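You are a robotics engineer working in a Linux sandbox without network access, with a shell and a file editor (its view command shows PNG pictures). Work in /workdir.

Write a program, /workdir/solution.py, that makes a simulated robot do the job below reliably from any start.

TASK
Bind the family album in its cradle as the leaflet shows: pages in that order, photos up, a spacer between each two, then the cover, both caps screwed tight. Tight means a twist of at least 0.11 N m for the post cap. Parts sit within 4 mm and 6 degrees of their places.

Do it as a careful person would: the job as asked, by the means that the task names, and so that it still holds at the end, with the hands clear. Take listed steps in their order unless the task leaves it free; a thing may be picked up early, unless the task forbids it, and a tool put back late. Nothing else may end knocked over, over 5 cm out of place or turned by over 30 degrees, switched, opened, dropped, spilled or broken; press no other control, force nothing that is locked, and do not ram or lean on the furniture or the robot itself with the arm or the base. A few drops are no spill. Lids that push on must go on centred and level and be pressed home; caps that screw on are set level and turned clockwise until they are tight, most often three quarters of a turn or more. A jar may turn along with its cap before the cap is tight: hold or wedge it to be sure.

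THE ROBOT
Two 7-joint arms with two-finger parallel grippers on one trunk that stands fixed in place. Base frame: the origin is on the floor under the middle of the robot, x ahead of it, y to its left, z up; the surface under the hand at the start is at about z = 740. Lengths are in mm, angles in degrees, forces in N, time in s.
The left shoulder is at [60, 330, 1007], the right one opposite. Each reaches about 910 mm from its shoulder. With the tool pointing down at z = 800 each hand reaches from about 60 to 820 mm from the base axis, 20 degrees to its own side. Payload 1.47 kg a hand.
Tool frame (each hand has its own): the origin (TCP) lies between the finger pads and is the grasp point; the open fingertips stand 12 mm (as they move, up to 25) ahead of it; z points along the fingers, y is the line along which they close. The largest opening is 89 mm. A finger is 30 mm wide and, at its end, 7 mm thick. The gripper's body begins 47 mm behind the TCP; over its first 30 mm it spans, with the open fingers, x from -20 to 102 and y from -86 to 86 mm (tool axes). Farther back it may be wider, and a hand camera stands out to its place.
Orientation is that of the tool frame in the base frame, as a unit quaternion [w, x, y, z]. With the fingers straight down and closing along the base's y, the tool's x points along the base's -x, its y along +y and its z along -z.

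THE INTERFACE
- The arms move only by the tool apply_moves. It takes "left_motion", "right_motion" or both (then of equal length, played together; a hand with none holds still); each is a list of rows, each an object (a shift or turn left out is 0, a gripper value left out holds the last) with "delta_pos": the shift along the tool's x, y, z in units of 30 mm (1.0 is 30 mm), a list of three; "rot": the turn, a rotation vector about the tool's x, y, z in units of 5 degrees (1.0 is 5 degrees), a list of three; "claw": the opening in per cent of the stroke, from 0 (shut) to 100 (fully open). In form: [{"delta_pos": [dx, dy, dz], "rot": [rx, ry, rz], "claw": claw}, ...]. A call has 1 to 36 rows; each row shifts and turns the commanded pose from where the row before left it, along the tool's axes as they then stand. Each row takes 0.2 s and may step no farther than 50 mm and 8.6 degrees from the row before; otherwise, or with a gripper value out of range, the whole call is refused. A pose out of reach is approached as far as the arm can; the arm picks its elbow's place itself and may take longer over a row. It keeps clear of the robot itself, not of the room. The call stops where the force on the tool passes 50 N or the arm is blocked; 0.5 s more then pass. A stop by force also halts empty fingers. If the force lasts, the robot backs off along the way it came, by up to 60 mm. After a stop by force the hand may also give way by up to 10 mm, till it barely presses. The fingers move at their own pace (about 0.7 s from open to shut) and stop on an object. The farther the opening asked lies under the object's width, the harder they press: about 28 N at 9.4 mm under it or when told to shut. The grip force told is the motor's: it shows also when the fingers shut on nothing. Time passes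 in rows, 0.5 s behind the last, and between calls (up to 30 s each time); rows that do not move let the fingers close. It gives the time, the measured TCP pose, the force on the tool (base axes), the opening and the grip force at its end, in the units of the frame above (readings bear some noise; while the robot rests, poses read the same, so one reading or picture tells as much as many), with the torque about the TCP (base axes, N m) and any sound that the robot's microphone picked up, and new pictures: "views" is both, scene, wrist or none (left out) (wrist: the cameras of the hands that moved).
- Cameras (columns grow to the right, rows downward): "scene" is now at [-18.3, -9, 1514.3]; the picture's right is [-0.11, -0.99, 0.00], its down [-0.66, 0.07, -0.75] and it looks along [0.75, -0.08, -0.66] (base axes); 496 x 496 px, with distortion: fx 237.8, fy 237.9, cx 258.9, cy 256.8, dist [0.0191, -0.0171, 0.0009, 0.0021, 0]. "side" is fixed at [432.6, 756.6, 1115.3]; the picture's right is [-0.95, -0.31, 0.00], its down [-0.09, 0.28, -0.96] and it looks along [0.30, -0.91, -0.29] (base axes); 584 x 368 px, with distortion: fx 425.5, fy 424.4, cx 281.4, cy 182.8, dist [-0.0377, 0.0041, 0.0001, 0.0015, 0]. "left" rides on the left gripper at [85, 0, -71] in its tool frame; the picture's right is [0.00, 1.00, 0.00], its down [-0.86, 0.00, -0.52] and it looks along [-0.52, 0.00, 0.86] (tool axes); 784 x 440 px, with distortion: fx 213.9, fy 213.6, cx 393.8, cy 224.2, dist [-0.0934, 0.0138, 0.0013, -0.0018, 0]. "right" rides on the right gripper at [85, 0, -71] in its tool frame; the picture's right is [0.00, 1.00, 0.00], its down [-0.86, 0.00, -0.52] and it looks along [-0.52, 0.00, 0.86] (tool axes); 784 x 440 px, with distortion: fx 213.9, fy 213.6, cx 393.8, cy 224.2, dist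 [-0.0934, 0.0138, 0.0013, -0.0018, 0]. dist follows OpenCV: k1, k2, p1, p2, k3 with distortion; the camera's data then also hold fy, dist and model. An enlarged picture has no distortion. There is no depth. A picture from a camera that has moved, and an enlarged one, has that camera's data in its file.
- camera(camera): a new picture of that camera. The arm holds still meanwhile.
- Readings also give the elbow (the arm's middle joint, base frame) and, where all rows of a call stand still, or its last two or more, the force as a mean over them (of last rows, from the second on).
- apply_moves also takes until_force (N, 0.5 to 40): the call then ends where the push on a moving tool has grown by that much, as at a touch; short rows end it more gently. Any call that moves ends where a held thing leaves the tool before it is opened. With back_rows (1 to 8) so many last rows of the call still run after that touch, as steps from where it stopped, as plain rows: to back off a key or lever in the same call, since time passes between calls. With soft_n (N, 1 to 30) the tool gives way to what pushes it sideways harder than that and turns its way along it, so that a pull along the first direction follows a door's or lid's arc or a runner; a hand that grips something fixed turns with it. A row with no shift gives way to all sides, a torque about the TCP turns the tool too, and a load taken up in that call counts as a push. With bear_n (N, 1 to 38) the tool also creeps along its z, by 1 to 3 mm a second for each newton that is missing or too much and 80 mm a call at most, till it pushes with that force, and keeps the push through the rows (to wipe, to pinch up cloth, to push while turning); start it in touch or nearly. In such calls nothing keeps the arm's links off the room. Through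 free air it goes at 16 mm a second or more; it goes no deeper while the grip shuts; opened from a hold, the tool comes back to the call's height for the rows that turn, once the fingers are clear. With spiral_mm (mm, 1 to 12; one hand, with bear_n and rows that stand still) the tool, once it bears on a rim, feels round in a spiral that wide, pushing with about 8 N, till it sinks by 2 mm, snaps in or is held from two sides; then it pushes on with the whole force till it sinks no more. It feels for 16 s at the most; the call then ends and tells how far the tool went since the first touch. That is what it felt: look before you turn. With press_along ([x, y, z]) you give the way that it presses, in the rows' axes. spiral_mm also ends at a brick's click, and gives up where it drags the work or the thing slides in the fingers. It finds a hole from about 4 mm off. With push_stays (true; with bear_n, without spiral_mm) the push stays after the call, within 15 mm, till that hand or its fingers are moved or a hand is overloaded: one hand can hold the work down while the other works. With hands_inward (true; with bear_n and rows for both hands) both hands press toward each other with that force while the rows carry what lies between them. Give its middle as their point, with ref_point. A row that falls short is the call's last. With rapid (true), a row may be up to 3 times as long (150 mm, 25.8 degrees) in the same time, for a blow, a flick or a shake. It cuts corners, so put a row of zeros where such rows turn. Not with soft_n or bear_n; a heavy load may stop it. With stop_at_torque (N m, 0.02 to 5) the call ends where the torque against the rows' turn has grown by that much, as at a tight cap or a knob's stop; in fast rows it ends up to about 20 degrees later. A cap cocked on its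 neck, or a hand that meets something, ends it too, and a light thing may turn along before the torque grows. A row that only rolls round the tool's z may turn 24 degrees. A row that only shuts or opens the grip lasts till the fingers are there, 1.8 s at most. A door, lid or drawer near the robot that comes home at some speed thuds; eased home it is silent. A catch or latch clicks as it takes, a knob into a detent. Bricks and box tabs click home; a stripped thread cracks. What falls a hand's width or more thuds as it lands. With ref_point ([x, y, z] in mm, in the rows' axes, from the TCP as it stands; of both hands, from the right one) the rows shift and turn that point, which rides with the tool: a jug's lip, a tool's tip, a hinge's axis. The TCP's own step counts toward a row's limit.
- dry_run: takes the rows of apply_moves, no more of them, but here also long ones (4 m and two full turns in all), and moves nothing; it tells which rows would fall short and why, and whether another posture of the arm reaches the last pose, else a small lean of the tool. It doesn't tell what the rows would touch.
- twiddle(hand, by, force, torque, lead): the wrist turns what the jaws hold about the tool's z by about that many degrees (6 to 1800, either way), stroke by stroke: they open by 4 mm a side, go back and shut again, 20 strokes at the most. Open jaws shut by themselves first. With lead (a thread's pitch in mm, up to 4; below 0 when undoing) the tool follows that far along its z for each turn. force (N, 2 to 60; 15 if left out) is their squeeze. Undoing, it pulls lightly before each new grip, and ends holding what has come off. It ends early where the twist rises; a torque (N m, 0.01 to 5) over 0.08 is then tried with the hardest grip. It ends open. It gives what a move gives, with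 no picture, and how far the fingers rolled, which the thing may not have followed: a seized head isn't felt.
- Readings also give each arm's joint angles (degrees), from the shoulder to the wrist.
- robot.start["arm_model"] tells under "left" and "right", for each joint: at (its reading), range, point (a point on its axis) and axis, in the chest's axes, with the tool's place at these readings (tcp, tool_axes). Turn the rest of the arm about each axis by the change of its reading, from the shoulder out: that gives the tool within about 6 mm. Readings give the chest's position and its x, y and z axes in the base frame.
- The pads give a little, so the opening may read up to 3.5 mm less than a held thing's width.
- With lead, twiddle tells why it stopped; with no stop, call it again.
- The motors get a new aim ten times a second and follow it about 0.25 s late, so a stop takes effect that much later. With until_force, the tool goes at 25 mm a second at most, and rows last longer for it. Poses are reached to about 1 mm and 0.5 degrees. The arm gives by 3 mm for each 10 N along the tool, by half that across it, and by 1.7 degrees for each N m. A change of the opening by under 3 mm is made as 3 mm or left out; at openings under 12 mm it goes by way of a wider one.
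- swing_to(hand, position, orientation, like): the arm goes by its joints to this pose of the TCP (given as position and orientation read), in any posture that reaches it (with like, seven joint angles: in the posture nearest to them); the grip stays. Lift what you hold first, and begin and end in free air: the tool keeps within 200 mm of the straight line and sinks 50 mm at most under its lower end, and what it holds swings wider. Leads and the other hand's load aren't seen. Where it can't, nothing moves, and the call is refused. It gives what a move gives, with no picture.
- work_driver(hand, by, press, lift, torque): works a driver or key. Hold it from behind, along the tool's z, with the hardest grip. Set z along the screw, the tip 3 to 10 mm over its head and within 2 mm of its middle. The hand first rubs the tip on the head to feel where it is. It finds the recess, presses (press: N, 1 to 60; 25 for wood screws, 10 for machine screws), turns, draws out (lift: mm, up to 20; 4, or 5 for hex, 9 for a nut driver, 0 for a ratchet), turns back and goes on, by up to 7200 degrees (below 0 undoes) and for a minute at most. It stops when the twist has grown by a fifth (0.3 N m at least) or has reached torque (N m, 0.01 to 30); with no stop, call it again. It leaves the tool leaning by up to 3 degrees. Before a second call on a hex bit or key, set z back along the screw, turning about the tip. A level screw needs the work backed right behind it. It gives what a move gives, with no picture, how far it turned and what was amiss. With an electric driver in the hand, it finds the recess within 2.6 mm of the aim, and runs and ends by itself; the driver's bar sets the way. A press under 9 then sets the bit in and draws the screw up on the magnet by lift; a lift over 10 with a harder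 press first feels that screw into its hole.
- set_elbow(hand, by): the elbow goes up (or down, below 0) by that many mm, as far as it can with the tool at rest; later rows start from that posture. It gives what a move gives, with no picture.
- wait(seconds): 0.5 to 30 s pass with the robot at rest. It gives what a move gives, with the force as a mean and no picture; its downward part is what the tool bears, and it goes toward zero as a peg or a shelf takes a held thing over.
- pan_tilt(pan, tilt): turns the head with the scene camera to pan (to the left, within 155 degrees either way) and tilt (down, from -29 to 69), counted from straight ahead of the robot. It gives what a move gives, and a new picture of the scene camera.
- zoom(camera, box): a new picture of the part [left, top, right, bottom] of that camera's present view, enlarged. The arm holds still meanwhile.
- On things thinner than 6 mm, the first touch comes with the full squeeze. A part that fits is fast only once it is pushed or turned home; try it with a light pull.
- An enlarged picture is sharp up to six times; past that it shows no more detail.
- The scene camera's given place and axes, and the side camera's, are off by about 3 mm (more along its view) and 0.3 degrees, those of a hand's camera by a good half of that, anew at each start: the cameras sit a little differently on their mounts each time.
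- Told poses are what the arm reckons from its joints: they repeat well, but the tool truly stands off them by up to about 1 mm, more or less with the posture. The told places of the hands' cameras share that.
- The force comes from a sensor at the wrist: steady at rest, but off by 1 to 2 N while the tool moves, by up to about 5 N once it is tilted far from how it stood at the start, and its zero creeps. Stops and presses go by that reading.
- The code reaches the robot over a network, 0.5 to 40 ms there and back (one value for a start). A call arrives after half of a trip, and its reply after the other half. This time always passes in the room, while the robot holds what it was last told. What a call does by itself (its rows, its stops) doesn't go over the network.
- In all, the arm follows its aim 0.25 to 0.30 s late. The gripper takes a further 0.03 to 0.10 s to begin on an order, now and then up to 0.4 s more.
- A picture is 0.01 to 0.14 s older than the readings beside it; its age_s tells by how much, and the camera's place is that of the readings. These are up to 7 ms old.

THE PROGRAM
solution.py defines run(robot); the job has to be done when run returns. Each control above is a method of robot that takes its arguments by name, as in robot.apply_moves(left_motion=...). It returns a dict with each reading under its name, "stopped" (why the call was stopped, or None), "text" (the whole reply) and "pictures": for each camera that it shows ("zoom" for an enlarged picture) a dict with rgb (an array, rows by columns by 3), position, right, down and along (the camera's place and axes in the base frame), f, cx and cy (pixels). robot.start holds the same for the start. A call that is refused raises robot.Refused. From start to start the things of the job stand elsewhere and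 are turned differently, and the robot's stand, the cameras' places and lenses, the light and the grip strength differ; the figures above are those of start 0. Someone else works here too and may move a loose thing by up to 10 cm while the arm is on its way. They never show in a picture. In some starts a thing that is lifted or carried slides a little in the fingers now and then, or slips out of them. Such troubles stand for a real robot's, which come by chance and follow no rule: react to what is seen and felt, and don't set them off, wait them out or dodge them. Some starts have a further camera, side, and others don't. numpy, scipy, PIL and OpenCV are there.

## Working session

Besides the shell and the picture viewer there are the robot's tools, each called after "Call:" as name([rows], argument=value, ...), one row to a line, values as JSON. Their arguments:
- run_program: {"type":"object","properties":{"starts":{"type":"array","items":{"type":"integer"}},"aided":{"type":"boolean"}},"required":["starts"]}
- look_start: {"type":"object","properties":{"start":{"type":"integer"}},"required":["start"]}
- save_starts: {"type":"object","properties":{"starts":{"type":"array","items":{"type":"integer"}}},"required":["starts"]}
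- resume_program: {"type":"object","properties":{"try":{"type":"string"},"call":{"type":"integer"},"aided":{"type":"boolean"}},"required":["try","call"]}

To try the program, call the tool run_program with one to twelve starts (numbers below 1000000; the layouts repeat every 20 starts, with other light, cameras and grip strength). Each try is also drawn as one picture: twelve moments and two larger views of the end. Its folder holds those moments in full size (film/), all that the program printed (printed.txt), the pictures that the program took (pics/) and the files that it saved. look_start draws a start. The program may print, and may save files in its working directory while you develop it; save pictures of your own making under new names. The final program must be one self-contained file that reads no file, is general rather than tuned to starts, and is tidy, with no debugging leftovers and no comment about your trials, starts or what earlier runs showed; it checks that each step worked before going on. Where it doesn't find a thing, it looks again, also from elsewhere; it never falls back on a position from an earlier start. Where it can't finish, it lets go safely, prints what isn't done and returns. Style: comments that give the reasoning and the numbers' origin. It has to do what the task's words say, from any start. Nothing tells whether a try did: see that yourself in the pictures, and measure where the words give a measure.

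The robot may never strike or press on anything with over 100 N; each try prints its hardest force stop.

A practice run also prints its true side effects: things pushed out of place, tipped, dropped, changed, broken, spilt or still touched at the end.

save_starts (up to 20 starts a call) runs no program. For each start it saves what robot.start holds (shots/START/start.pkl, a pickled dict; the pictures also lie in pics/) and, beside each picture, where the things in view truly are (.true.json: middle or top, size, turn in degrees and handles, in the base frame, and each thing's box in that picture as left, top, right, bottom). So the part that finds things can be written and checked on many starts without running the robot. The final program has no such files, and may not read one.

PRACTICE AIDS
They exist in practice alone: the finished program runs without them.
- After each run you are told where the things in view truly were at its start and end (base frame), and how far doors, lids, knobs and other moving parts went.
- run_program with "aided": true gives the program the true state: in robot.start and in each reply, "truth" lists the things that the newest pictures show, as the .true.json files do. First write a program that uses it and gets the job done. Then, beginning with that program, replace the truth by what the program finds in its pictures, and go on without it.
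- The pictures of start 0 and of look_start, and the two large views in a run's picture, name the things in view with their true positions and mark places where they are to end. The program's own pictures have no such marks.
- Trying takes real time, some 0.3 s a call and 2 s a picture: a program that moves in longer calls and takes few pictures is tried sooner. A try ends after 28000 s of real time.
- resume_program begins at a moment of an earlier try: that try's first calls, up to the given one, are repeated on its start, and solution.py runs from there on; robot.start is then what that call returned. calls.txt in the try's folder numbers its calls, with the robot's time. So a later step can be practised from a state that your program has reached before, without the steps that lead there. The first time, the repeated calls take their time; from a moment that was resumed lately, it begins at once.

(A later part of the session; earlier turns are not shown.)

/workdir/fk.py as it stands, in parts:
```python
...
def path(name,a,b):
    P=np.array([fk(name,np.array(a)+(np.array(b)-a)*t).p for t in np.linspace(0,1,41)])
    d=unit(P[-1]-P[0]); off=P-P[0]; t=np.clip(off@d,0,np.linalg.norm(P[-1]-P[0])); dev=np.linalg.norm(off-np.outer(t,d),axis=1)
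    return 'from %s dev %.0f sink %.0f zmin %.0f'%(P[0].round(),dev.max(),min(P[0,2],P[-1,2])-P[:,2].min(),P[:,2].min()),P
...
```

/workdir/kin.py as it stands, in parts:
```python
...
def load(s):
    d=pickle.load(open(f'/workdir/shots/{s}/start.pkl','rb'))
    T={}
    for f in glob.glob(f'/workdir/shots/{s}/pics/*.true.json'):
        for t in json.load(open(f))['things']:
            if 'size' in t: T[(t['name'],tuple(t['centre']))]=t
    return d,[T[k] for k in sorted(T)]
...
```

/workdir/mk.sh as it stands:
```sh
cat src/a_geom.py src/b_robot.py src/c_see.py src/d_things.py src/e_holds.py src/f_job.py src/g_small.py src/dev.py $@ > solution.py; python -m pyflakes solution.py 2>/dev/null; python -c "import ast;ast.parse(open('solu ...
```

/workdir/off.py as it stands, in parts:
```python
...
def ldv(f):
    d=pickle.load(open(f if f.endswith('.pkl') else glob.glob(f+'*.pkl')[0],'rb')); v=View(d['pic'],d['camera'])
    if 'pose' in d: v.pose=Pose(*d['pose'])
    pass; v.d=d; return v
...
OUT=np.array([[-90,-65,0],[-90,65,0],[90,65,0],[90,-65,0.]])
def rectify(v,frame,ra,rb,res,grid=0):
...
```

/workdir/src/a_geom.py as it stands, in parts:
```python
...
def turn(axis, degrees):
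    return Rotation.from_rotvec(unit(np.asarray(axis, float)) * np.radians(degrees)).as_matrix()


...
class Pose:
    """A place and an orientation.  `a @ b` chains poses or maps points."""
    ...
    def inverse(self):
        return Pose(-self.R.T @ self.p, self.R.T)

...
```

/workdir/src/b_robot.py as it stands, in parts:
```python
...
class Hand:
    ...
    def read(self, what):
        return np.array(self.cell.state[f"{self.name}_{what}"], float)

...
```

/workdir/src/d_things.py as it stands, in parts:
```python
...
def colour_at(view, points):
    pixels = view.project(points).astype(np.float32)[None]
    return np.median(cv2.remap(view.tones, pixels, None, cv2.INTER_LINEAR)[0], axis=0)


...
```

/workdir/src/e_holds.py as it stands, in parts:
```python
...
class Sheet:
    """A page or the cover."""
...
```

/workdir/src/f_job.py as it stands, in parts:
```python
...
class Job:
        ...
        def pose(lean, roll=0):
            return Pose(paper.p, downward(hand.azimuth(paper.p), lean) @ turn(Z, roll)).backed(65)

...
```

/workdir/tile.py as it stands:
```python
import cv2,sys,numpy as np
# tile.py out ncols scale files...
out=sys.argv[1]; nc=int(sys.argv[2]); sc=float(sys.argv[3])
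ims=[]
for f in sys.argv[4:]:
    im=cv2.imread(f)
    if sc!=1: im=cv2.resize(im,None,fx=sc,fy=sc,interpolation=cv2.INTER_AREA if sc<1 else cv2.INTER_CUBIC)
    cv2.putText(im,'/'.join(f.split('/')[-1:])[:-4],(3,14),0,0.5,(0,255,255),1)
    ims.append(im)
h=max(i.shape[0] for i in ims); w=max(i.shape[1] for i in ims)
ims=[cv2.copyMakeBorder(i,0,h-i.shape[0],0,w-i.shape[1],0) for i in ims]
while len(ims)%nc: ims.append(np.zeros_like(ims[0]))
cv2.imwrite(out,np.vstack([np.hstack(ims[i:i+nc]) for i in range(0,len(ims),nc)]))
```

View /workdir/runs/057_start403/film.png

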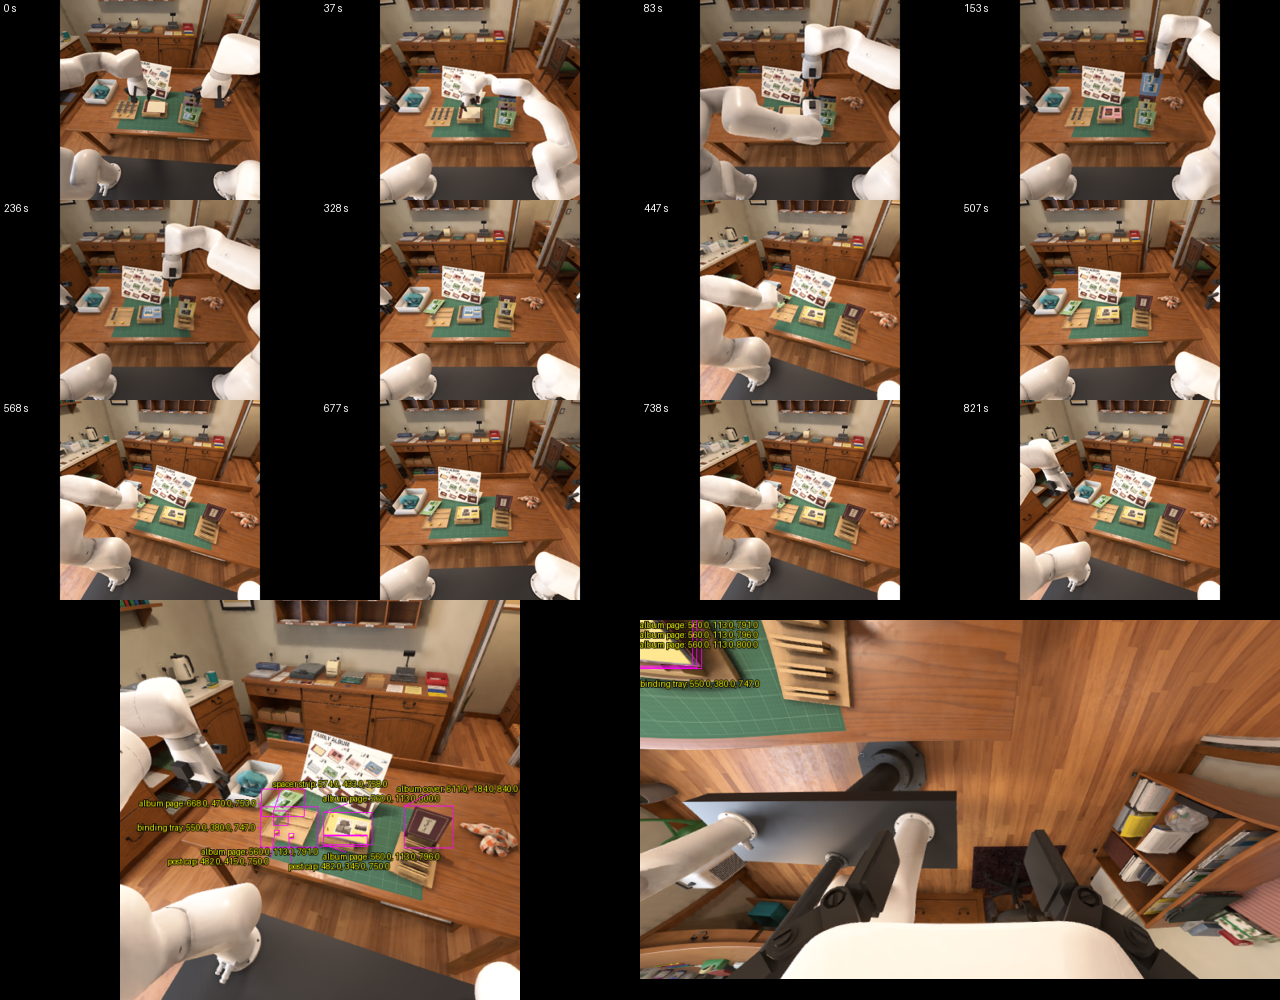

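```bash
cd /workdir; cp solution.py bak/solution_057_clean.py; ls runs/057_start403 runs/057_start403/pics | head -80; grep -n '' runs/057_start403/calls.txt | sed -n 225,290p | cut -c1-230
```

```text
runs/057_start403:
calls.txt
film
film.png
pics
printed.txt
solution.py

runs/057_start403/pics:
000_left.json
000_left.png
000_right.json
000_right.png
000_scene.json
000_scene.png
000_side.json
000_side.png
006_scene.json
006_scene.png
007_zoom.json
007_zoom.png
008_zoom.json
008_zoom.png
009_scene.json
009_scene.png
010_zoom.json
010_zoom.png
011_scene.json
011_scene.png
012_zoom.json
012_zoom.png
016_zoom.json
016_zoom.png
018_zoom.json
018_zoom.png
021_zoom.json
021_zoom.png
029_zoom.json
029_zoom.png
031_zoom.json
031_zoom.png
034_zoom.json
034_zoom.png
039_scene.json
039_scene.png
040_zoom.json
040_zoom.png
041_zoom.json
041_zoom.png
044_zoom.json
044_zoom.png
058_zoom.json
058_zoom.png
071_zoom.json
071_zoom.png
073_zoom.json
073_zoom.png
076_zoom.json
076_zoom.png
082_zoom.json
082_zoom.png
092_zoom.json
092_zoom.png
094_zoom.json
094_zoom.png
102_zoom.json
102_zoom.png
103_zoom.json
103_zoom.png
106_zoom.json
106_zoom.png
111_zoom.json
111_zoom.png
117_zoom.json
117_zoom.png
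130_zoom.json
130_zoom.png
142_zoom.json
142_zoom.png
144_zoom.json
225:225 315.8 s swing_to
226:226 316.9 s pan_tilt
227:227 316.9 s zoom
228:228 317.2 s zoom
229:229 319.9 s swing_to
230:230 320.9 s apply_moves
231:231 320.9 s zoom
232:232 322.0 s apply_moves
233:233 323.6 s apply_moves
234:234 324.4 s apply_moves
235:235 327.0 s swing_to
236:236 328.0 s pan_tilt
237:237 328.1 s zoom
238:238 328.3 s zoom
239:239 331.7 s swing_to
240:240 332.7 s apply_moves
241:241 332.7 s zoom
242:242 334.7 s apply_moves
243:243 337.4 s apply_moves
244:244 338.4 s apply_moves
245:245 339.4 s apply_moves
246:246 341.0 s apply_moves
247:247 343.4 s apply_moves
248:248 344.3 s set_elbow
249:249 347.5 s apply_moves
250:250 348.4 s set_elbow
251:251 351.5 s swing_to
252:252 351.5 s zoom
253:253 353.2 s swing_to
254:254 354.4 s apply_moves
255:255 356.0 s apply_moves
256:256 357.2 s apply_moves
257:257 358.4 s apply_moves
258:258 361.0 s apply_moves
259:259 363.8 s apply_moves
260:260 365.2 s apply_moves
261:261 368.4 s apply_moves
262:262 368.4 s zoom
263:263 369.7 s apply_moves
264:264 369.7 s zoom
265:265 370.8 s apply_moves
266:266 370.9 s zoom
267:267 372.7 s apply_moves
268:268 374.1 s apply_moves
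269:269 375.5 s apply_moves
270:270 378.1 s apply_moves
271:271 378.1 s zoom
272:272 379.4 s apply_moves
273:273 380.3 s apply_moves
274:274 382.4 s swing_to
275:275 383.6 s apply_moves
276:276 386.9 s swing_to
277:277 387.7 s apply_moves
278:278 390.7 s apply_moves
279:279 390.7 s zoom
280:280 393.2 s apply_moves
281:281 395.0 s swing_to
282:282 396.0 s pan_tilt
283:283 396.1 s zoom
284:284 397.3 s apply_moves
285:285 399.6 s apply_moves
286:286 399.7 s zoom
287:287 401.9 s pan_tilt
288:288 402.0 s zoom
289:289 403.2 s apply_moves
290:290 404.0 s apply_moves
```

```bash
cd /workdir; sh mk.sh; cat lg.sh; cat hunt.py; cat ht.py
```

```text
# lg.sh run from-pattern : compact log
awk -v p="$2" '$0~p{f=1} f' $1/log.txt | grep -v -e ' rise' -e ' swing' | sed 's/ q\[[^]]*\]//; s/<add_sheet:[0-9]*//; s/<run:[0-9]*//; s/(left hand): //; s/; the commanded.*//' | cut -c1-${3:-170}
def rim_fit(views, images, places, turns, gap):
    """For many poses of a sheet: how well its rim fits, in the mean over the pictures."""
    corners = places[:, None] + np.einsum("nij,kj->nki", turns.as_matrix(), SHEET_CORNERS[[0, 1, 3, 2]])
    share = np.linspace(0.06, 0.94, 8)[:, None]
    fit = 0
    for view, image in zip(views, images):
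        quad = view.project(corners).astype(np.float32)
        side = np.roll(quad, -1, 1) - quad
        area = side[:, 0, 0] * side[:, 1, 1] - side[:, 0, 1] * side[:, 1, 0]
        out = unit(side[..., ::-1] * np.float32([1, -1])) * (gap(view) * np.sign(area))[:, None, None]
        rim = quad[:, :, None] + share * side[:, :, None]
        inside, outside = (cv2.remap(image, (rim + way * out[:, :, None]).reshape(len(rim), -1, 2).astype(np.float32), None,
                                     cv2.INTER_LINEAR) for way in (-1, 1))
        contrast = ((inside - outside) ** 2) @ np.float32([0.36, 1, 1, 0])
        if MODE == 0:
            fit += (inside[..., 3] * contrast / (contrast + 0.04)).mean(1) / len(views)
        elif MODE == 1:
            fit += (inside[..., 3] - outside[..., 3]).mean(1) / len(views)
        else:
            fit += ((inside[..., 3] - 0.5 * outside[..., 3]) * contrast / (contrast + 0.04)).mean(1) / len(views)
    return fit


def hunt(views, tint, middle, reach, seed=0):
    rng = np.random.default_rng(seed)
    places = middle + rng.uniform(-1, 1, (30000, 3)) * reach
    turns = Rotation.random(len(places), rng)
    layers = [np.dstack([view.tones, tint(cv2.GaussianBlur(view.tones, (0, 0), 0.7))]).astype(np.float32) for view in views]
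    for blur, count in zip(np.geomspace(16, 1, 36), np.geomspace(3000, 150, 36).astype(int)):
        def gap(view):
            return max(blur * view.scale(middle), 1.2)
        images = [cv2.GaussianBlur(layer, (0, 0), 0.5 * gap(view)) for view, layer in zip(views, layers)]
        fit = rim_fit(views, images, places, turns, gap)
        lowest = places[:, 2] - np.abs(turns.as_matrix()[:, 2, :2]) @ [90, 65]
        fit -= 0.01 * np.maximum(TABLE - blur - lowest, 0)
        order = np.argsort(-fit)[:count]
        best = float(fit[order[0]]), Pose(places[order[0]], turns[order[0]].as_matrix())
        parents = np.repeat(order, 10)
        noise = rng.normal(size=(len(parents), 6)) * blur * rng.uniform(0, 1.5, (len(parents), 1))
        places, turns = places[parents] + noise[:, :3], turns[parents] * Rotation.from_rotvec(noise[:, 3:] / 70)
    return best
exec(open('hz.py').read()); exec(open('hunt.py').read())
import time
MODE=int(sys.argv[1]); PAT=sys.argv[2] if len(sys.argv)>2 else 'runs/056*'
def case(f):
    s=pickle.load(open(f,'rb')); d=os.path.dirname(f)
    s['views']=[ldv(d+'/'+t+'.pkl') for t in s['tags']]; s['sheet']=Sheet(s['known'][0][0],s['known'][0][1],2)
    k=int(f[-4]); T=[t for t in s['truth'] if t['name']==('album cover' if k==4 else 'album page')]
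    s['T']=T[k%4] if len(T)==(1 if k==4 else 4) else None; s['TT']=T
    return s
def one(f):
    s=case(f); t0=time.time()
    mid=Pose(*s['rack']).p+[-40,60,100]
    sc,p=hunt(s['views'],s['sheet'].tint,mid,[240,330,100])
    T=s['T'] or min(s['TT'],key=lambda t:np.linalg.norm(t['centre']-p.p),default=None)
    tilt=np.degrees(np.arccos(abs(p.R[2,2])))
    err=np.linalg.norm(T['centre']-p.p) if T else -1
    return f,sc,(p.p,p.R),err,tilt,T and T.get('tilt',0),T and T['centre'],s['T'] is None,time.time()-t0
if __name__=='__main__':
    R=pmap(one,sorted(glob.glob(PAT+'/stray*.pk'))); pickle.dump(R,open('ht.pk','wb'))
    ok=0
    for f,sc,p,err,tilt,tt,c,unk,t in R:
        good=0<=err<6 and abs(tilt-tt)<5; ok+=good
        if not good: print(f[14:17],f[-4],'%.2f err %.0f tilt %.0f/%s'%(sc,err,tilt,tt),c,p[0].round(),'?'*unk)
    print(ok,len(R),'time',np.mean([r[-1] for r in R]),'scores ok',np.round(sorted(r[1] for r in R if 0<=r[3]<6),2),'err',np.round(sorted(r[3] for r in R if 0<=r[3]<6),1))
```

Call:
run_program(starts=[403,409])

```text
start 403: the program ran to its end; ended at 765 s after 471 calls; force stops 0; side effects: none; picture: runs/058_start403/film.png
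truly, at the start (base frame, mm): album page middle [493.0, -163.0, 840.0], turned -10.0 degrees; spacer strip middle [572.0, 435.0, 756.0], turned -90.0 degrees; album page middle [576.0, -178.0, 840.0], turned -10.0 degrees; spacer strip middle [572.0, 380.0, 756.0], turned -90.0 degrees; album page middle [452.0, -156.0, 840.0], turned -10.0 degrees; spacer strip middle [572.0, 325.0, 756.0], turned -90.0 degrees; album page middle [536.0, -171.0, 840.0], turned -10.0 degrees; album cover middle [611.0, -184.0, 840.0], turned 169.0 degrees; post cap middle [482.0, 415.0, 750.0], turned 90.0 degrees; post cap middle [482.0, 345.0, 750.0], turned 90.0 degrees; album back middle [560.0, 120.0, 800.0], turned -90.0 degrees; binding cradle middle [560.0, 120.0, 765.0], turned -90.0 degrees; binding tray middle [550.0, 380.0, 747.0], turned -90.0 degrees; page rack middle [529.0, -170.0, 758.0], turned -100.0 degrees
truly, at the end (base frame, mm): album page middle [559.0, 121.0, 790.0], turned -91.0 degrees; spacer strip middle [561.0, 200.0, 801.0], turned -90.0 degrees; album page middle [559.0, 120.0, 795.0], turned -90.0 degrees; spacer strip middle [561.0, 200.0, 796.0], turned -90.0 degrees; album page middle [559.0, 122.0, 800.0], turned -90.0 degrees; spacer strip middle [560.0, 200.0, 791.0], turned -90.0 degrees; album page middle [559.0, 122.0, 804.0], turned -90.0 degrees; album cover middle [559.0, 122.0, 806.0], turned -90.0 degrees; post cap middle [600.0, 199.0, 813.0], turned 29.0 degrees; post cap middle [520.0, 199.0, 813.0], turned 13.0 degrees; binding tray middle [550.0, 380.0, 747.0], turned -90.0 degrees
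The album is bound.

start 409: the program ran to its end; ended at 761 s after 480 calls; force stops 0; side effects: none; picture: runs/058_start409/film.png
truly, at the start (base frame, mm): album page middle [445.0, -256.0, 840.0], turned -4.0 degrees; spacer strip middle [560.0, 331.0, 756.0], turned -101.0 degrees; album page middle [529.0, -263.0, 840.0], turned -4.0 degrees; spacer strip middle [549.0, 277.0, 756.0], turned -101.0 degrees; album page middle [403.0, -253.0, 840.0], turned -4.0 degrees; spacer strip middle [539.0, 223.0, 756.0], turned -101.0 degrees; album page middle [489.0, -260.0, 840.0], turned -4.0 degrees; album cover middle [565.0, -266.0, 840.0], turned 175.0 degrees; post cap middle [467.0, 328.0, 750.0], turned 79.0 degrees; post cap middle [455.0, 259.0, 750.0], turned 79.0 degrees; album back middle [510.0, 20.0, 800.0], turned -90.0 degrees; binding cradle middle [510.0, 20.0, 765.0], turned -90.0 degrees; page rack middle [481.0, -259.0, 758.0], turned -94.0 degrees; album leaflet middle [789.0, 90.0, 873.0], turned -97.0 degrees; binding tray middle [528.0, 281.0, 747.0], turned -101.0 degrees
truly, at the end (base frame, mm): album page middle [509.0, 21.0, 790.0], turned -90.0 degrees; spacer strip middle [510.0, 100.0, 801.0], turned -90.0 degrees; album page middle [509.0, 21.0, 795.0], turned -90.0 degrees; spacer strip middle [510.0, 99.0, 791.0], turned -90.0 degrees; album page middle [509.0, 22.0, 800.0], turned -90.0 degrees; spacer strip middle [509.0, 100.0, 796.0], turned -90.0 degrees; album page middle [509.0, 22.0, 804.0], turned -90.0 degrees; album cover middle [510.0, 21.0, 806.0], turned -90.0 degrees; post cap middle [469.0, 99.0, 813.0], turned 24.0 degrees; post cap middle [549.0, 99.0, 813.0], turned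 40.0 degrees; page rack middle [481.0, -259.0, 758.0], turned -94.0 degrees
The album is bound.
```

```bash
cd /workdir; grep -n '' runs/057_start403/calls.txt | sed -n 165,226p | cut -d: -f2 | tr '\n' ';'; ls runs/057_start403/pics/*.png | sed -n 34,50p
```

```text
165 235.8 s apply_moves;166 236.7 s set_elbow;167 239.7 s swing_to;168 239.8 s zoom;169 241.4 s swing_to;170 242.4 s apply_moves;171 244.0 s apply_moves;172 245.2 s apply_moves;173 246.2 s apply_moves;174 248.0 s apply_moves;175 250.8 s apply_moves;176 252.2 s apply_moves;177 255.6 s apply_moves;178 255.6 s zoom;179 256.9 s apply_moves;180 257.0 s zoom;181 258.0 s apply_moves;182 258.1 s zoom;183 259.9 s apply_moves;184 260.7 s apply_moves;185 262.3 s apply_moves;186 263.5 s apply_moves;187 265.6 s swing_to;188 267.8 s apply_moves;189 270.3 s swing_to;190 271.1 s apply_moves;191 275.2 s apply_moves;192 275.3 s zoom;193 276.8 s apply_moves;194 278.5 s swing_to;195 280.1 s swing_to;196 281.1 s apply_moves;197 281.9 s apply_moves;198 285.3 s swing_to;199 288.0 s swing_to;200 289.6 s apply_moves;201 289.6 s zoom;202 290.7 s apply_moves;203 292.3 s apply_moves;204 293.1 s apply_moves;205 295.0 s swing_to;206 296.1 s pan_tilt;207 296.1 s zoom;208 296.4 s zoom;209 299.1 s swing_to;210 300.1 s apply_moves;211 300.2 s zoom;212 301.2 s apply_moves;213 302.8 s apply_moves;214 303.6 s apply_moves;215 305.4 s swing_to;216 306.5 s pan_tilt;217 306.5 s zoom;218 306.8 s zoom;219 309.4 s swing_to;220 310.4 s apply_moves;221 310.4 s zoom;222 311.5 s apply_moves;223 313.1 s apply_moves;224 313.9 s apply_moves;225 315.8 s swing_to;226 316.9 s pan_tilt;runs/057_start403/pics/130_zoom.png
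runs/057_start403/pics/142_zoom.png
runs/057_start403/pics/144_zoom.png
runs/057_start403/pics/146_zoom.png
runs/057_start403/pics/152_zoom.png
runs/057_start403/pics/161_zoom.png
runs/057_start403/pics/163_zoom.png
runs/057_start403/pics/171_zoom.png
runs/057_start403/pics/172_zoom.png
runs/057_start403/pics/174_zoom.png
runs/057_start403/pics/180_zoom.png
runs/057_start403/pics/185_zoom.png
runs/057_start403/pics/198_zoom.png
runs/057_start403/pics/209_zoom.png
runs/057_start403/pics/211_zoom.png
runs/057_start403/pics/213_zoom.png
runs/057_start403/pics/224_zoom.png
```

```bash
cd /workdir; P=runs/057_start403/pics; python tile.py v/a.png 2 0.8 $P/209_zoom.png $P/211_zoom.png $P/213_zoom.png $P/224_zoom.png; grep -h "does not go over the posts" runs/0[4-5]*/printed.txt | sort | uniq -c; grep -l "does not go over the posts" runs/0[4-5]*/printed.txt
```

```text
      1 it does not go over the posts
      1 page 3: it does not go over the posts
      1 spacer 1: it does not go over the posts
      2 the cover: it does not go over the posts
runs/045_start200/printed.txt
runs/046_start224/printed.txt
runs/047_start310/printed.txt
runs/057_start403/printed.txt
runs/057_start409/printed.txt
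```

View /workdir/v/a.png

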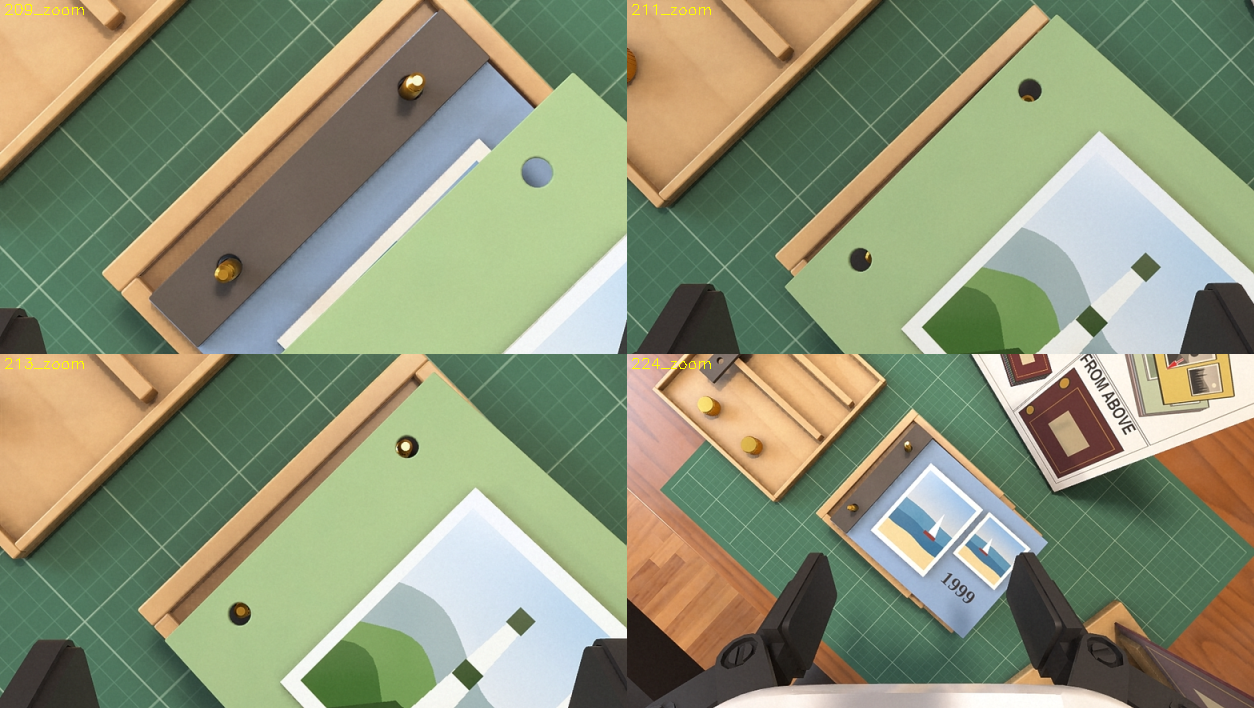

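```bash
cd /workdir; for r in 045_start200 046_start224 047_start310; do echo == $r; grep -B8 'TROUBLE.*does not go over' runs/$r/log.txt | sed 's/ q\[[^]]*\]//' | cut -c1-200; done; grep -h 'lay_sheet: \[' runs/0[45]*/log.txt | sed 's/.*\[//; s/\]//' | awk '{print $1}' | sort -n | awk '{a[NR]=$1} END{print NR; for(i=1;i<=12;i++) printf "%s ",a[NR-i+1]; print ""; print a[int(NR/2)], a[int(NR*0.9)], a[1]}'
```

```text
== 045_start200
81 t131 l carry:263<add_spacer:1277 p[645.6, 66.6, 862.3] F[-0.3, -0.3, -0.3] T[0.02, -0.04, -0.02] w21.9 g24   
   #21 find_posts: 0.69 1.00 p[708.82  40.56 814.94] r[0.  0.  0.4]
   #22 locate: see_held_spacer 0.64 0.94 p[647.62  66.31 848.17] r[-0.   0.2  0.3] moved p[ 0.44 -0.    0.58] r[-0.   0.1 -0.2]
84 t133 l line_up:1075<add_spacer:1280 p[707.1, 40.8, 836.6] F[0.1, 0.0, 0.0] T[-0.01, 0.02, -0.01] w21.9 g24   
   #23 locate: see_held_spacer 0.69 0.97 p[709.11  40.54 822.33] r[-0.1 -0.5  0.8] moved p[-0.1   0.05 -0.16] r[-0.  -0.4  0.2]
   #23 line_up: 0.29
86 t134 l add_spacer:1283<attempt:761 p[707.1, 40.9, 831.9] F[0.3, 0.5, -0.6] T[-0.08, 0.06, -0.02] w21.9 g24  stopped in row 4 (left hand): the force on the tool changed by as much as was asked; the 
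   #23 add_spacer: True [ 0.16  0.11 15.61]
   #23 attempt: TROUBLE spacer 1 it does not go over the posts
== 046_start224
   #64 locate: see_holes 0.73 0.96 p[657.92 139.01 835.46] r[-9.2 -0.   0.9] moved p[-1.37 -0.27  1.57] r[0.  0.  0.1]
   #64 see_holes: 1.00 p[-1.33 -0.3   1.7 ] r[0.  0.  0.2]
291 t429 l line_up:1082<lay_sheet:1101 p[607.8, 21.1, 838.2] F[-1.1, -1.5, 0.6] T[0.04, 0.09, 0.25] w2.9 g25   
   #65 locate: see_holes 0.74 0.98 p[659.22 138.46 822.32] r[-9.2 -0.   1. ] moved p[0.06 0.07 0.54] r[-0.  0.  0.]
   #65 see_holes: 1.00 p[0.12 0.05 1.  ] r[-0.   0.   0.1]
   #65 line_up: 0.34
293 t431 l lay_sheet:1103<add_sheet:982 p[607.9, 21.2, 827.1] F[-1.7, -1.9, 2.3] T[0.32, 0.09, 0.31] w3.1 g25   
   #65 lay_sheet: [0.28 0.   0.06]
   #65 attempt: TROUBLE the cover it does not go over the posts
== 047_start310
193
0.32 0.28 0.24 0.24 0.23 0.23 0.22 0.21 0.21 0.2 0.2 0.19 
0.04 0.15 -0.02
```

```bash
cd /workdir; cat off.py hz.py ht2.py; ls runs/056* -d; python - <<'E'
exec(open('ht.py').read().split("if __name__")[0].replace("MODE=int(sys.argv[1])","MODE=2"))
G=pickle.load(open('gt.pk','rb'))
print(type(G), len(G))
for k in (G if isinstance(G,dict) else G[:3]): print(k, G[k] if isinstance(G,dict) else '');break
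E
```

```text
# offline helpers
import pickle,glob,sys
exec(open('/workdir/src/a_geom.py').read()); exec(open('/workdir/src/b_robot.py').read()); exec(open('/workdir/src/c_see.py').read()); exec(open('/workdir/src/x0.py').read().replace('TABLE=740.','').replace('def plan_pick','def old_plan').replace('def observer','def old_obs')); exec(open('/workdir/src/d_things.py').read()); exec(open('/workdir/src/tab.py').read())
np.set_printoptions(precision=2,suppress=True,linewidth=170)
def ldv(f):
    d=pickle.load(open(f if f.endswith('.pkl') else glob.glob(f+'*.pkl')[0],'rb')); v=View(d['pic'],d['camera'])
    if 'pose' in d: v.pose=Pose(*d['pose'])
    pass; v.d=d; return v
def hp(v,h):
    s=v.d['state']; w,x,y,z=s[h+'_orientation']; return Pose(s[h+'_position'],Rotation.from_quat([x,y,z,w]).as_matrix())
def draw(v,polys=(),pts=(),sc=1,im=None):
    if im is None: im=cv2.resize(v.rgb[:,:,::-1],None,fx=sc,fy=sc,interpolation=cv2.INTER_CUBIC)
    for P in polys:
        cv2.polylines(im,[np.round(((v.project(P)+.5)*sc-.5)*16).astype(np.int32)],True,(0,255,0),1,cv2.LINE_AA,4)
    for p in pts:
        cv2.drawMarker(im,tuple(int(round(x)) for x in (v.project(p)+.5)*sc-.5),(255,0,255),cv2.MARKER_CROSS,9,1)
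    return im
OUT=np.array([[-90,-65,0],[-90,65,0],[90,65,0],[90,-65,0.]])
def rectify(v,frame,ra,rb,res,grid=0):
    A,B=np.meshgrid(np.arange(ra[0],ra[1],res),np.arange(rb[1],rb[0],-res))
    uv=v.project(frame@np.stack([A,B,0*A],-1)).astype(np.float32)
    im=cv2.remap(v.rgb[:,:,::-1].copy(),uv[...,0],uv[...,1],cv2.INTER_CUBIC)
    if grid:
        ov=im.copy()
        for x in range(int(np.ceil(ra[0]/grid))*grid,int(ra[1]),grid):
            c=int(round((x-ra[0])/res)); cv2.line(ov,(c,0),(c,im.shape[0]),(255,255,0),1)
            for q in(im,ov): cv2.putText(q,str(x),(c+1,10),0,0.33,(0,255,255),1)
        for x in range(int(np.ceil(rb[0]/grid))*grid,int(rb[1]),grid):
            c=int(round((rb[1]-x)/res)); cv2.line(ov,(0,c),(im.shape[1],c),(255,255,0),1)
            for q in(im,ov): cv2.putText(q,str(x),(1,c-1),0,0.33,(0,255,255),1)
        im=cv2.addWeighted(im,0.7,ov,0.3,0)
    return im
def tru(run,name):
    T=pickle.load(open(run+'/T.pkl','rb')); return sorted([t for t in T if t['name']==name],key=lambda t:t['centre'])
def hcat(ims):
    h=max(i.shape[0] for i in ims); return np.hstack([cv2.copyMakeBorder(i,0,h-i.shape[0],0,2,0) for i in ims])
def vcat(ims):
    w=max(i.shape[1] for i in ims); return np.vstack([cv2.copyMakeBorder(i,0,2,0,w-i.shape[1],0) for i in ims])
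def DBG(*a): print('[%s]'%' '.join('%.2f'%x for x in a),end='')
import json
def layout(s):
    T={}
    for f in glob.glob(f'/workdir/shots/{s%20}/pics/*.true.json'):
        for t in json.load(open(f))['things']:
            if 'size' in t: T[(t['name'],tuple(t['centre']))]=t
    return [T[k] for k in sorted(T)]
def rack_truth(s):
    L=layout(s); pg=[t for t in L if t['name']=='album page']; cv=[t for t in L if t['name']=='album cover']
    yaw=pg[0]['yaw']; out={}
    for n,t in zip(('green','pink','yellow','blue','cover'),pg+cv):
        p=standing(0,0,5 if n!='cover' else 0.5).turned(Z,yaw); p.p=np.array(t['centre'],float); p=p.shifted(p.R[:,2]*(-0.5 if t['size'][2]>4 else 1)); out[n]=p
    return out
def hue(c):
    c=np.asarray(c); u=c[...,1]/2**.5; v=(c[...,1]+2*c[...,2])/6**.5
    return np.degrees(np.arctan2(v,u)),np.hypot(u,v)
def fc(c): h,s=hue(c); return '%.1f/%4.0f/%.2f'%(c[0],h,s)
exec(open('off.py').read()); exec(open('src/e_holds.py').read())
import sys as _sys,re,os
LOG=[]
def DBG(*a): LOG.append(a)
RUNS=sorted(glob.glob('runs/029*')+glob.glob('runs/032*')+glob.glob('runs/036*')+glob.glob('runs/037*'))
NAMES=('pink','blue','green','yellow','cover')
def logp(d,pat):
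    for l in open(d+'/log.txt'):
        m=re.match(r'\s+#(\d+) '+pat+r'.*?p\[([^\]]*)\] r\[([^\]]*)\]',l)
        if m: yield int(m.group(1)),Pose([float(x) for x in m.group(2).split()],Rotation.from_rotvec([float(x) for x in m.group(3).split()],degrees=True).as_matrix()),l
def start(d): return int(d.split('start')[1])
def sheets(d):
    f=sorted(glob.glob(d+'/*see_rack.pkl'))
    if not f: return None
    v=ldv(f[0]); T=rack_truth(start(d)); out={}
    for n in NAMES:
        s=Sheet(n,np.zeros(3),2); 
        sc,p=scan(v,sheet_end(28,4),T[n],10,2)[0]
        out[n]=Sheet(n,sheet_colour(v,p),COVER if n=='cover' else PAGE); out[n].pose=T[n]
    return out
def cast(v,g):
    w=copy.copy(v); w.rgb=np.clip(v.rgb*np.array(g),0,255).astype(np.uint8); w.tones=tones(w.rgb); return w
CASTS=[(1,1,1),(1.25,1.15,1.05),(1.05,1.15,1.25),(.9,.8,.7),(.7,.8,.9)]
def pmap(f,xs):
    import multiprocessing as mp
    cv2.setNumThreads(1)
    with mp.Pool(os.cpu_count()) as P: return P.map(f,xs,1)
exec(open('ht.py').read().split("def one(f)")[0])
def one(f):
    s=case(f); T=s['T']
    if T is None or T['centre'][2]<700: return None
    sc,p=hunt(s['views'],s['sheet'].tint,np.array(T['centre']),[5,5,5]) if 0 else (0,0)
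    # pose from the truth: try the readings of yaw and tilt
    c=np.array(T['centre']); best=[]
    rng=np.random.default_rng(0); turns=Rotation.random(3000000,rng); M=turns.as_matrix()
    ok=(np.abs(np.degrees(np.arccos(M[:,2,2]))-T.get('tilt',0))<3)&(np.abs(np.abs(M[:,2,:2])@[90,65]-(T['foot_top_z'][1]-T['foot_top_z'][0])/2)<5) if 'foot_top_z' in T else M[:,2,2]**2>0.998
    turns=turns[ok][:20000]; places=c+rng.normal(size=(len(turns),3))*1.5
    views=s['views']; tint=s['sheet'].tint
    layers=[np.dstack([v.tones,tint(v.tones)]).astype(np.float32) for v in views]
    for blur in np.geomspace(4,1,10):
        gap=lambda v:max(blur*v.scale(c),1.2)
        fit=rim_fit(views,[cv2.GaussianBlur(l,(0,0),.5*gap(v)) for v,l in zip(views,layers)],places,turns,gap)-0.002*np.sum((places-c)**2,1)/4
        o=np.argsort(-fit)[:200]; p=Pose(places[o[0]],turns[o[0]].as_matrix()); sc=fit[o[0]]
        par=np.repeat(o,10); n=rng.normal(size=(2000,6))*blur*.4
        places,turns=places[par]+n[:,:3],turns[par]*Rotation.from_rotvec(n[:,3:]/70)
    return f,(p.p,p.R),sc
if __name__=='__main__':
    R=[r for r in pmap(one,sorted(glob.glob(PAT+'/stray*.pk'))) if r]; pickle.dump({f:p for f,p,_ in R},open('gt.pk','wb'))
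    tiles=[]
    for f,p,sc in R:
        s=case(f); p=Pose(*p); ims=[]
        for v in s['views'][:3:2]:
            im=draw(v,[p@OUT]); c=v.project(p.p).astype(int); r=int(130*v.scale(p.p)); im=cv2.copyMakeBorder(im,400,400,400,400,0)[c[1]+400-r:c[1]+400+r,c[0]+400-r:c[0]+400+r]
            ims.append(cv2.resize(im,(150,150),interpolation=cv2.INTER_AREA))
        im=np.hstack(ims); cv2.putText(im,'%s/%s %.2f'%(f[14:17],f[-4],sc),(2,12),0,.45,(0,255,255),1); tiles.append(im)
    while len(tiles)%5: tiles.append(tiles[0]*0)
    cv2.imwrite('v/a.jpg',np.vstack([np.hstack(tiles[i:i+5]) for i in range(0,len(tiles),5)]))
runs/056_start320
runs/056_start321
runs/056_start322
runs/056_start323
runs/056_start324
runs/056_start325
runs/056_start328
runs/056_start330
runs/056_start332
runs/056_start339
<class 'dict'> 32
runs/056_start320/stray1.pk (array([498.28, -18.59, 748.68]), array([[-0.17,  0.99, -0.01],
       [ 0.99,  0.17, -0.  ],
       [ 0.  , -0.  , -1.  ]]))
```

```bash
cd /workdir; cat > hv.py <<'E'
exec(open('hz.py').read())
G=pickle.load(open('gt.pk','rb'))
def case(f):
    s=pickle.load(open(f,'rb')); d=os.path.dirname(f)
    s['views']=[ldv(d+'/'+t+'.pkl') for t in s['tags']]; s['sheet']=Sheet(s['known'][0][0],s['known'][0][1],2)
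    return s
if __name__=='__main__':
  for f,p in G.items():
    s=case(f); p=Pose(*p); rack=Pose(*s['rack']); q=rack.inverse()@p; sp=Pose(*s['spine'])
    C=p@OUT
    print(f[14:17],f[-4],'in rack frame',q.p.round(),'tilt %.0f'%np.degrees(np.arccos(abs(p.R[2,2]))),'normal',q.R[:,2].round(2),'long',q.R[:,0].round(2),'z %.0f..%.0f'%(C[:,2].min(),C[:,2].max()),'dx album %.0f'%(p.p[0]-sp.p[0]), s['why'][-14:])
E
python hv.py
```

```text
320 1 in rack frame [-224.  260.    9.] tilt 0 normal [-0. -0. -1.] long [-0.3   0.95  0.  ] z 748..749 dx album -211 PPED 1 at 1.15
320 2 in rack frame [  -8. -141.   22.] tilt 11 normal [ 0.01 -0.19  0.98] long [-0.91  0.42  0.08] z 743..780 dx album -53 PPED 2 at 0.79
320 3 in rack frame [ 60. 169.  43.] tilt 16 normal [ 0.04 -0.27  0.96] long [0.61 0.77 0.19] z 753..813 dx album 58 PPED 3 at 0.59
321 0 in rack frame [-36. -11. 101.] tilt 86 normal [-1.   -0.01  0.07] long [ 0.07 -0.    1.  ] z 751..931 dx album -67 PPED 0 at 0.32
321 1 in rack frame [ 76. -19. 100.] tilt 82 normal [-0.99 -0.01  0.14] long [ 0.14 -0.    0.99] z 750..929 dx album 44 PPED 1 at 0.75
321 2 in rack frame [-58.  35. 116.] tilt 71 normal [-0.94 -0.01  0.33] long [0.33 0.01 0.94] z 770..941 dx album -85 PPED 2 at 1.05
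321 3 in rack frame [-62. 168.  34.] tilt 27 normal [-0.3  -0.34  0.89] long [-0.84  0.54 -0.07] z 739..810 dx album -74 PPED 3 at 1.24
322 0 in rack frame [ 22. 182.  35.] tilt 21 normal [ 0.04 -0.36  0.93] long [0.03 0.93 0.36] z 740..810 dx album 9 PPED 0 at 1.13
322 1 in rack frame [ 73.  -3. 125.] tilt 74 normal [-0.96 -0.01  0.28] long [0.28 0.01 0.96] z 778..951 dx album 27 PPED 1 at 0.28
322 2 in rack frame [-27. -24.  90.] tilt 64 normal [-0.9  -0.    0.45] long [-0.45 -0.   -0.9 ] z 750..911 dx album -75 PPED 2 at 1.02
322 3 in rack frame [-25.  -3.  82.] tilt 49 normal [-0.76 -0.01 -0.65] long [-0.65  0.    0.76] z 754..891 dx album -69 PPED 3 at 0.73
323 0 in rack frame [-24.  -8. 122.] tilt 72 normal [-0.95 -0.    0.31] long [-0.31  0.   -0.95] z 777..948 dx album -39 PPED 0 at 0.07
323 1 in rack frame [-166. -200.    4.] tilt 1 normal [ 0.01 -0.02 -1.  ] long [ 0.07 -1.    0.02] z 742..747 dx album -212 PPED 1 at 1.35
323 2 in rack frame [ -55. -112.   92.] tilt 61 normal [-0.88 -0.02  0.48] long [ 0.48 -0.14  0.87] z 745..918 dx album -88 PPED 2 at 1.06
324 0 in rack frame [-52. -11. 100.] tilt 86 normal [-1.    0.01 -0.06] long [ 0.06 -0.01 -1.  ] z 750..930 dx album -64 PPED 0 at 0.30
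324 1 in rack frame [-168.  236.    4.] tilt 1 normal [ 0.01  0.01 -1.  ] long [ 0.45 -0.9  -0.01] z 743..746 dx album -213 PPED 1 at 1.08
324 3 in rack frame [37. 76. 77.] tilt 49 normal [-0.72  0.22  0.66] long [-0.    0.95 -0.32] z 744..889 dx album 12 PPED 3 at 0.72
325 0 in rack frame [-71. -11. 121.] tilt 70 normal [-0.94 -0.02 -0.35] long [-0.35 -0.    0.94] z 776..945 dx album -97 PPED 0 at 0.51
325 1 in rack frame [ 10. -22. 122.] tilt 73 normal [-0.96 -0.01 -0.29] long [ 0.29  0.   -0.96] z 776..949 dx album -16 PPED 1 at 0.26
325 4 in rack frame [ -18. -261.   -0.] tilt 1 normal [ 0.   -0.01 -1.  ] long [ 0.34  0.94 -0.01] z 739..741 dx album -44 PPED 4 at 0.54
328 0 in rack frame [-186.  -25.    2.] tilt 1 normal [0.01 0.01 1.  ] long [ 0.11 -0.99  0.01] z 741..744 dx album -205 PPED 0 at 1.32
328 2 in rack frame [-41.  -8. 108.] tilt 57 normal [-0.84 -0.01  0.55] long [ 0.55 -0.    0.84] z 772..923 dx album -80 PPED 2 at 0.07
330 0 in rack frame [-76.  -1. 125.] tilt 69 normal [-0.94  0.02 -0.35] long [ 0.35 -0.01 -0.94] z 780..949 dx album -103 PPED 0 at 0.56
330 3 in rack frame [ 41.  -1. 117.] tilt 60 normal [-0.87  0.01  0.5 ] long [ 0.5  -0.01  0.87] z 778..935 dx album 8 PPED 3 at 0.17
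332 0 in rack frame [-110.   20.   92.] tilt 74 normal [-0.96  0.01  0.27] long [0.27 0.   0.96] z 745..919 dx album -100 PPED 0 at 1.39
332 1 in rack frame [-66. 125.  59.] tilt 58 normal [-0.12  0.84  0.53] long [-0.99 -0.14 -0.  ] z 744..854 dx album -19 PPED 1 at 1.38
332 3 in rack frame [-88.  -3.  98.] tilt 76 normal [-0.97 -0.02 -0.25] long [ 0.25  0.   -0.97] z 751..925 dx album -88 PPED 3 at 1.09
332 4 in rack frame [ 69.   4. 104.] tilt 88 normal [-1.   -0.01 -0.03] long [-0.03 -0.    1.  ] z 754..934 dx album 60 PPED 4 at 0.16
339 0 in rack frame [ -6.  -8. 123.] tilt 72 normal [-0.95  0.05  0.31] long [ 0.32 -0.    0.95] z 776..949 dx album -20 PPED 0 at 0.28
339 1 in rack frame [-60.  92. 106.] tilt 88 normal [-0.99 -0.14 -0.04] long [ 0.08 -0.75  0.66] z 738..954 dx album -94 PPED 1 at 1.14
339 2 in rack frame [-199.  -28.   -3.] tilt 1 normal [ 0.01 -0.02 -1.  ] long [ 0.02  1.   -0.02] z 734..739 dx album -205 PPED 2 at 1.18
339 4 in rack frame [ 41. -32.  78.] tilt 44 normal [-0.69  0.01 -0.72] long [-0.02 -1.    0.01] z 773..864 dx album 30 PPED 4 at 0.79
```

```bash
cd /workdir; cat > h1.py <<'E'
exec(open('hv.py').read().split("if __name__")[0])
tiles=[]
for f,p in G.items():
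    s=case(f); p=Pose(*p); row=[]; cols=[]
    for v in s['views']:
        q=p if (v.pose.p-p.p)@p.R[:,2]>0 else p@Pose([0,0,0],turn(X,180))
        row.append(rectify(v,q,(-100,100),(-75,75),2.2))
        cols.append(fc(colour_at(v,p@np.array([[x,y,0] for x in (-85,85) for y in range(-56,57,8)]))))
    im=np.hstack(row); cv2.putText(im,'%s/%s'%(f[14:17],f[-4]),(2,12),0,.45,(0,255,255),1); tiles.append(im)
    print(f[14:17],f[-4],fc(s['sheet'].colour),'|',*cols)
while len(tiles)%4: tiles.append(tiles[0]*0)
cv2.imwrite('v/a.jpg',np.vstack([np.hstack(tiles[i:i+4]) for i in range(0,len(tiles),4)]))
E
python h1.py
```

```text
320 1 5.1/-116/0.10 | 5.2/-114/0.13 5.3/-118/0.17 5.4/-118/0.16 4.2/  54/0.15
320 2 5.0/ 101/0.30 | 5.0/  98/0.26 5.0/ 104/0.26 5.0/ 105/0.26 4.9/ 105/0.27
320 3 5.2/  77/0.57 | 5.2/  77/0.53 5.2/  79/0.47 5.4/  82/0.39 5.2/  78/0.50
321 0 5.2/  37/0.32 | 5.3/  45/0.15 5.1/  38/0.32 5.1/  39/0.32 4.6/  49/0.39
321 1 5.0/-123/0.12 | 5.1/-150/0.06 5.1/-109/0.09 5.2/-115/0.05 4.9/ -20/0.03
321 2 5.0/ 107/0.28 | 5.0/ 111/0.23 5.0/ 102/0.26 5.0/ 102/0.25 4.7/  50/0.34
321 3 5.1/  77/0.56 | 5.2/  77/0.55 5.2/  75/0.60 5.2/  78/0.55 4.1/  57/0.25
322 0 5.0/  37/0.31 | 5.0/  40/0.36 5.1/  40/0.38 5.3/  45/0.26 5.2/  41/0.34
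322 1 4.8/-120/0.15 | 4.8/  65/0.13 5.1/-116/0.16 2.2/  75/0.03 5.1/ -15/0.01
322 2 4.7/ 108/0.27 | 4.6/  98/0.29 4.5/  98/0.15 5.0/ 108/0.22 4.9/  71/0.36
322 3 4.9/  78/0.57 | 4.8/  75/0.60 4.5/  69/0.38 5.2/  76/0.47 4.9/  59/0.26
323 0 5.1/  42/0.33 | 5.1/  60/0.10 4.7/  39/0.20 5.1/  45/0.31 4.1/  53/0.32
323 1 5.0/-128/0.14 | 4.6/  43/0.07 5.5/  71/0.04 5.2/-123/0.14 5.0/  65/0.11
323 2 4.9/ 110/0.30 | 4.9/  83/0.31 4.2/  86/0.19 5.1/  89/0.29 4.4/  93/0.33
324 0 5.2/  36/0.31 | 4.6/  41/0.17 5.4/  42/0.15 5.3/  51/0.10 5.0/  51/0.20
324 1 5.0/-121/0.17 | 5.3/-117/0.17 5.5/-121/0.14 5.5/-126/0.10 4.3/  53/0.16
324 3 5.1/  78/0.55 | 5.2/  77/0.44 5.5/  90/0.34 5.5/  89/0.31 5.3/  75/0.41
325 0 5.2/  39/0.31 | 5.2/  34/0.22 5.4/  47/0.21 5.4/  42/0.26 2.3/  63/0.13
325 1 5.1/-115/0.10 | 5.1/  25/0.08 5.5/-106/0.04 5.5/-113/0.06 4.7/  19/0.09
325 4 4.3/  34/0.43 | 4.4/  44/0.48 5.0/  35/0.34 4.5/  33/0.55 4.4/  32/0.53
328 0 5.3/  33/0.28 | 4.8/  49/0.46 5.4/  27/0.23 5.5/  24/0.18 5.6/  30/0.00
328 2 5.1/ 114/0.25 | 4.7/ 109/0.24 4.8/ 105/0.24 4.7/ 107/0.23 5.3/  77/0.13
330 0 5.3/  39/0.36 | 5.3/  50/0.21 5.4/  43/0.18 5.4/  44/0.24 2.3/  46/0.09
330 3 5.2/  75/0.61 | 5.1/  73/0.56 5.3/  78/0.46 5.2/  76/0.48 5.1/  72/0.42
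332 0 5.2/  38/0.31 | 5.1/  30/0.26 4.9/  34/0.19 5.2/  31/0.23 4.3/  65/0.23
332 1 5.0/-120/0.15 | 5.3/-119/0.19 5.3/-112/0.21 4.4/ -76/0.04 4.3/ 129/0.06
332 3 5.1/  77/0.58 | 4.6/  80/0.20 4.2/  52/0.16 5.0/  75/0.44 4.4/  47/0.16
332 4 4.3/  34/0.42 | 4.0/  52/0.59 4.3/  42/0.39 4.3/  39/0.36 4.7/  41/0.35
339 0 5.2/  37/0.30 | 4.9/  59/0.13 5.3/  34/0.29 5.1/  35/0.28 4.8/  65/0.32
339 1 5.0/-123/0.17 | 4.9/ 140/0.04 5.1/ 153/0.07 5.0/ 168/0.10 5.2/  55/0.10
339 2 4.9/ 113/0.27 | 5.1/ 115/0.23 5.3/ 113/0.22 5.3/ 114/0.22 5.4/  58/0.10
339 4 4.3/  35/0.39 | 4.8/  62/0.34 5.2/  42/0.20 5.2/  43/0.20 4.0/  39/0.40
```

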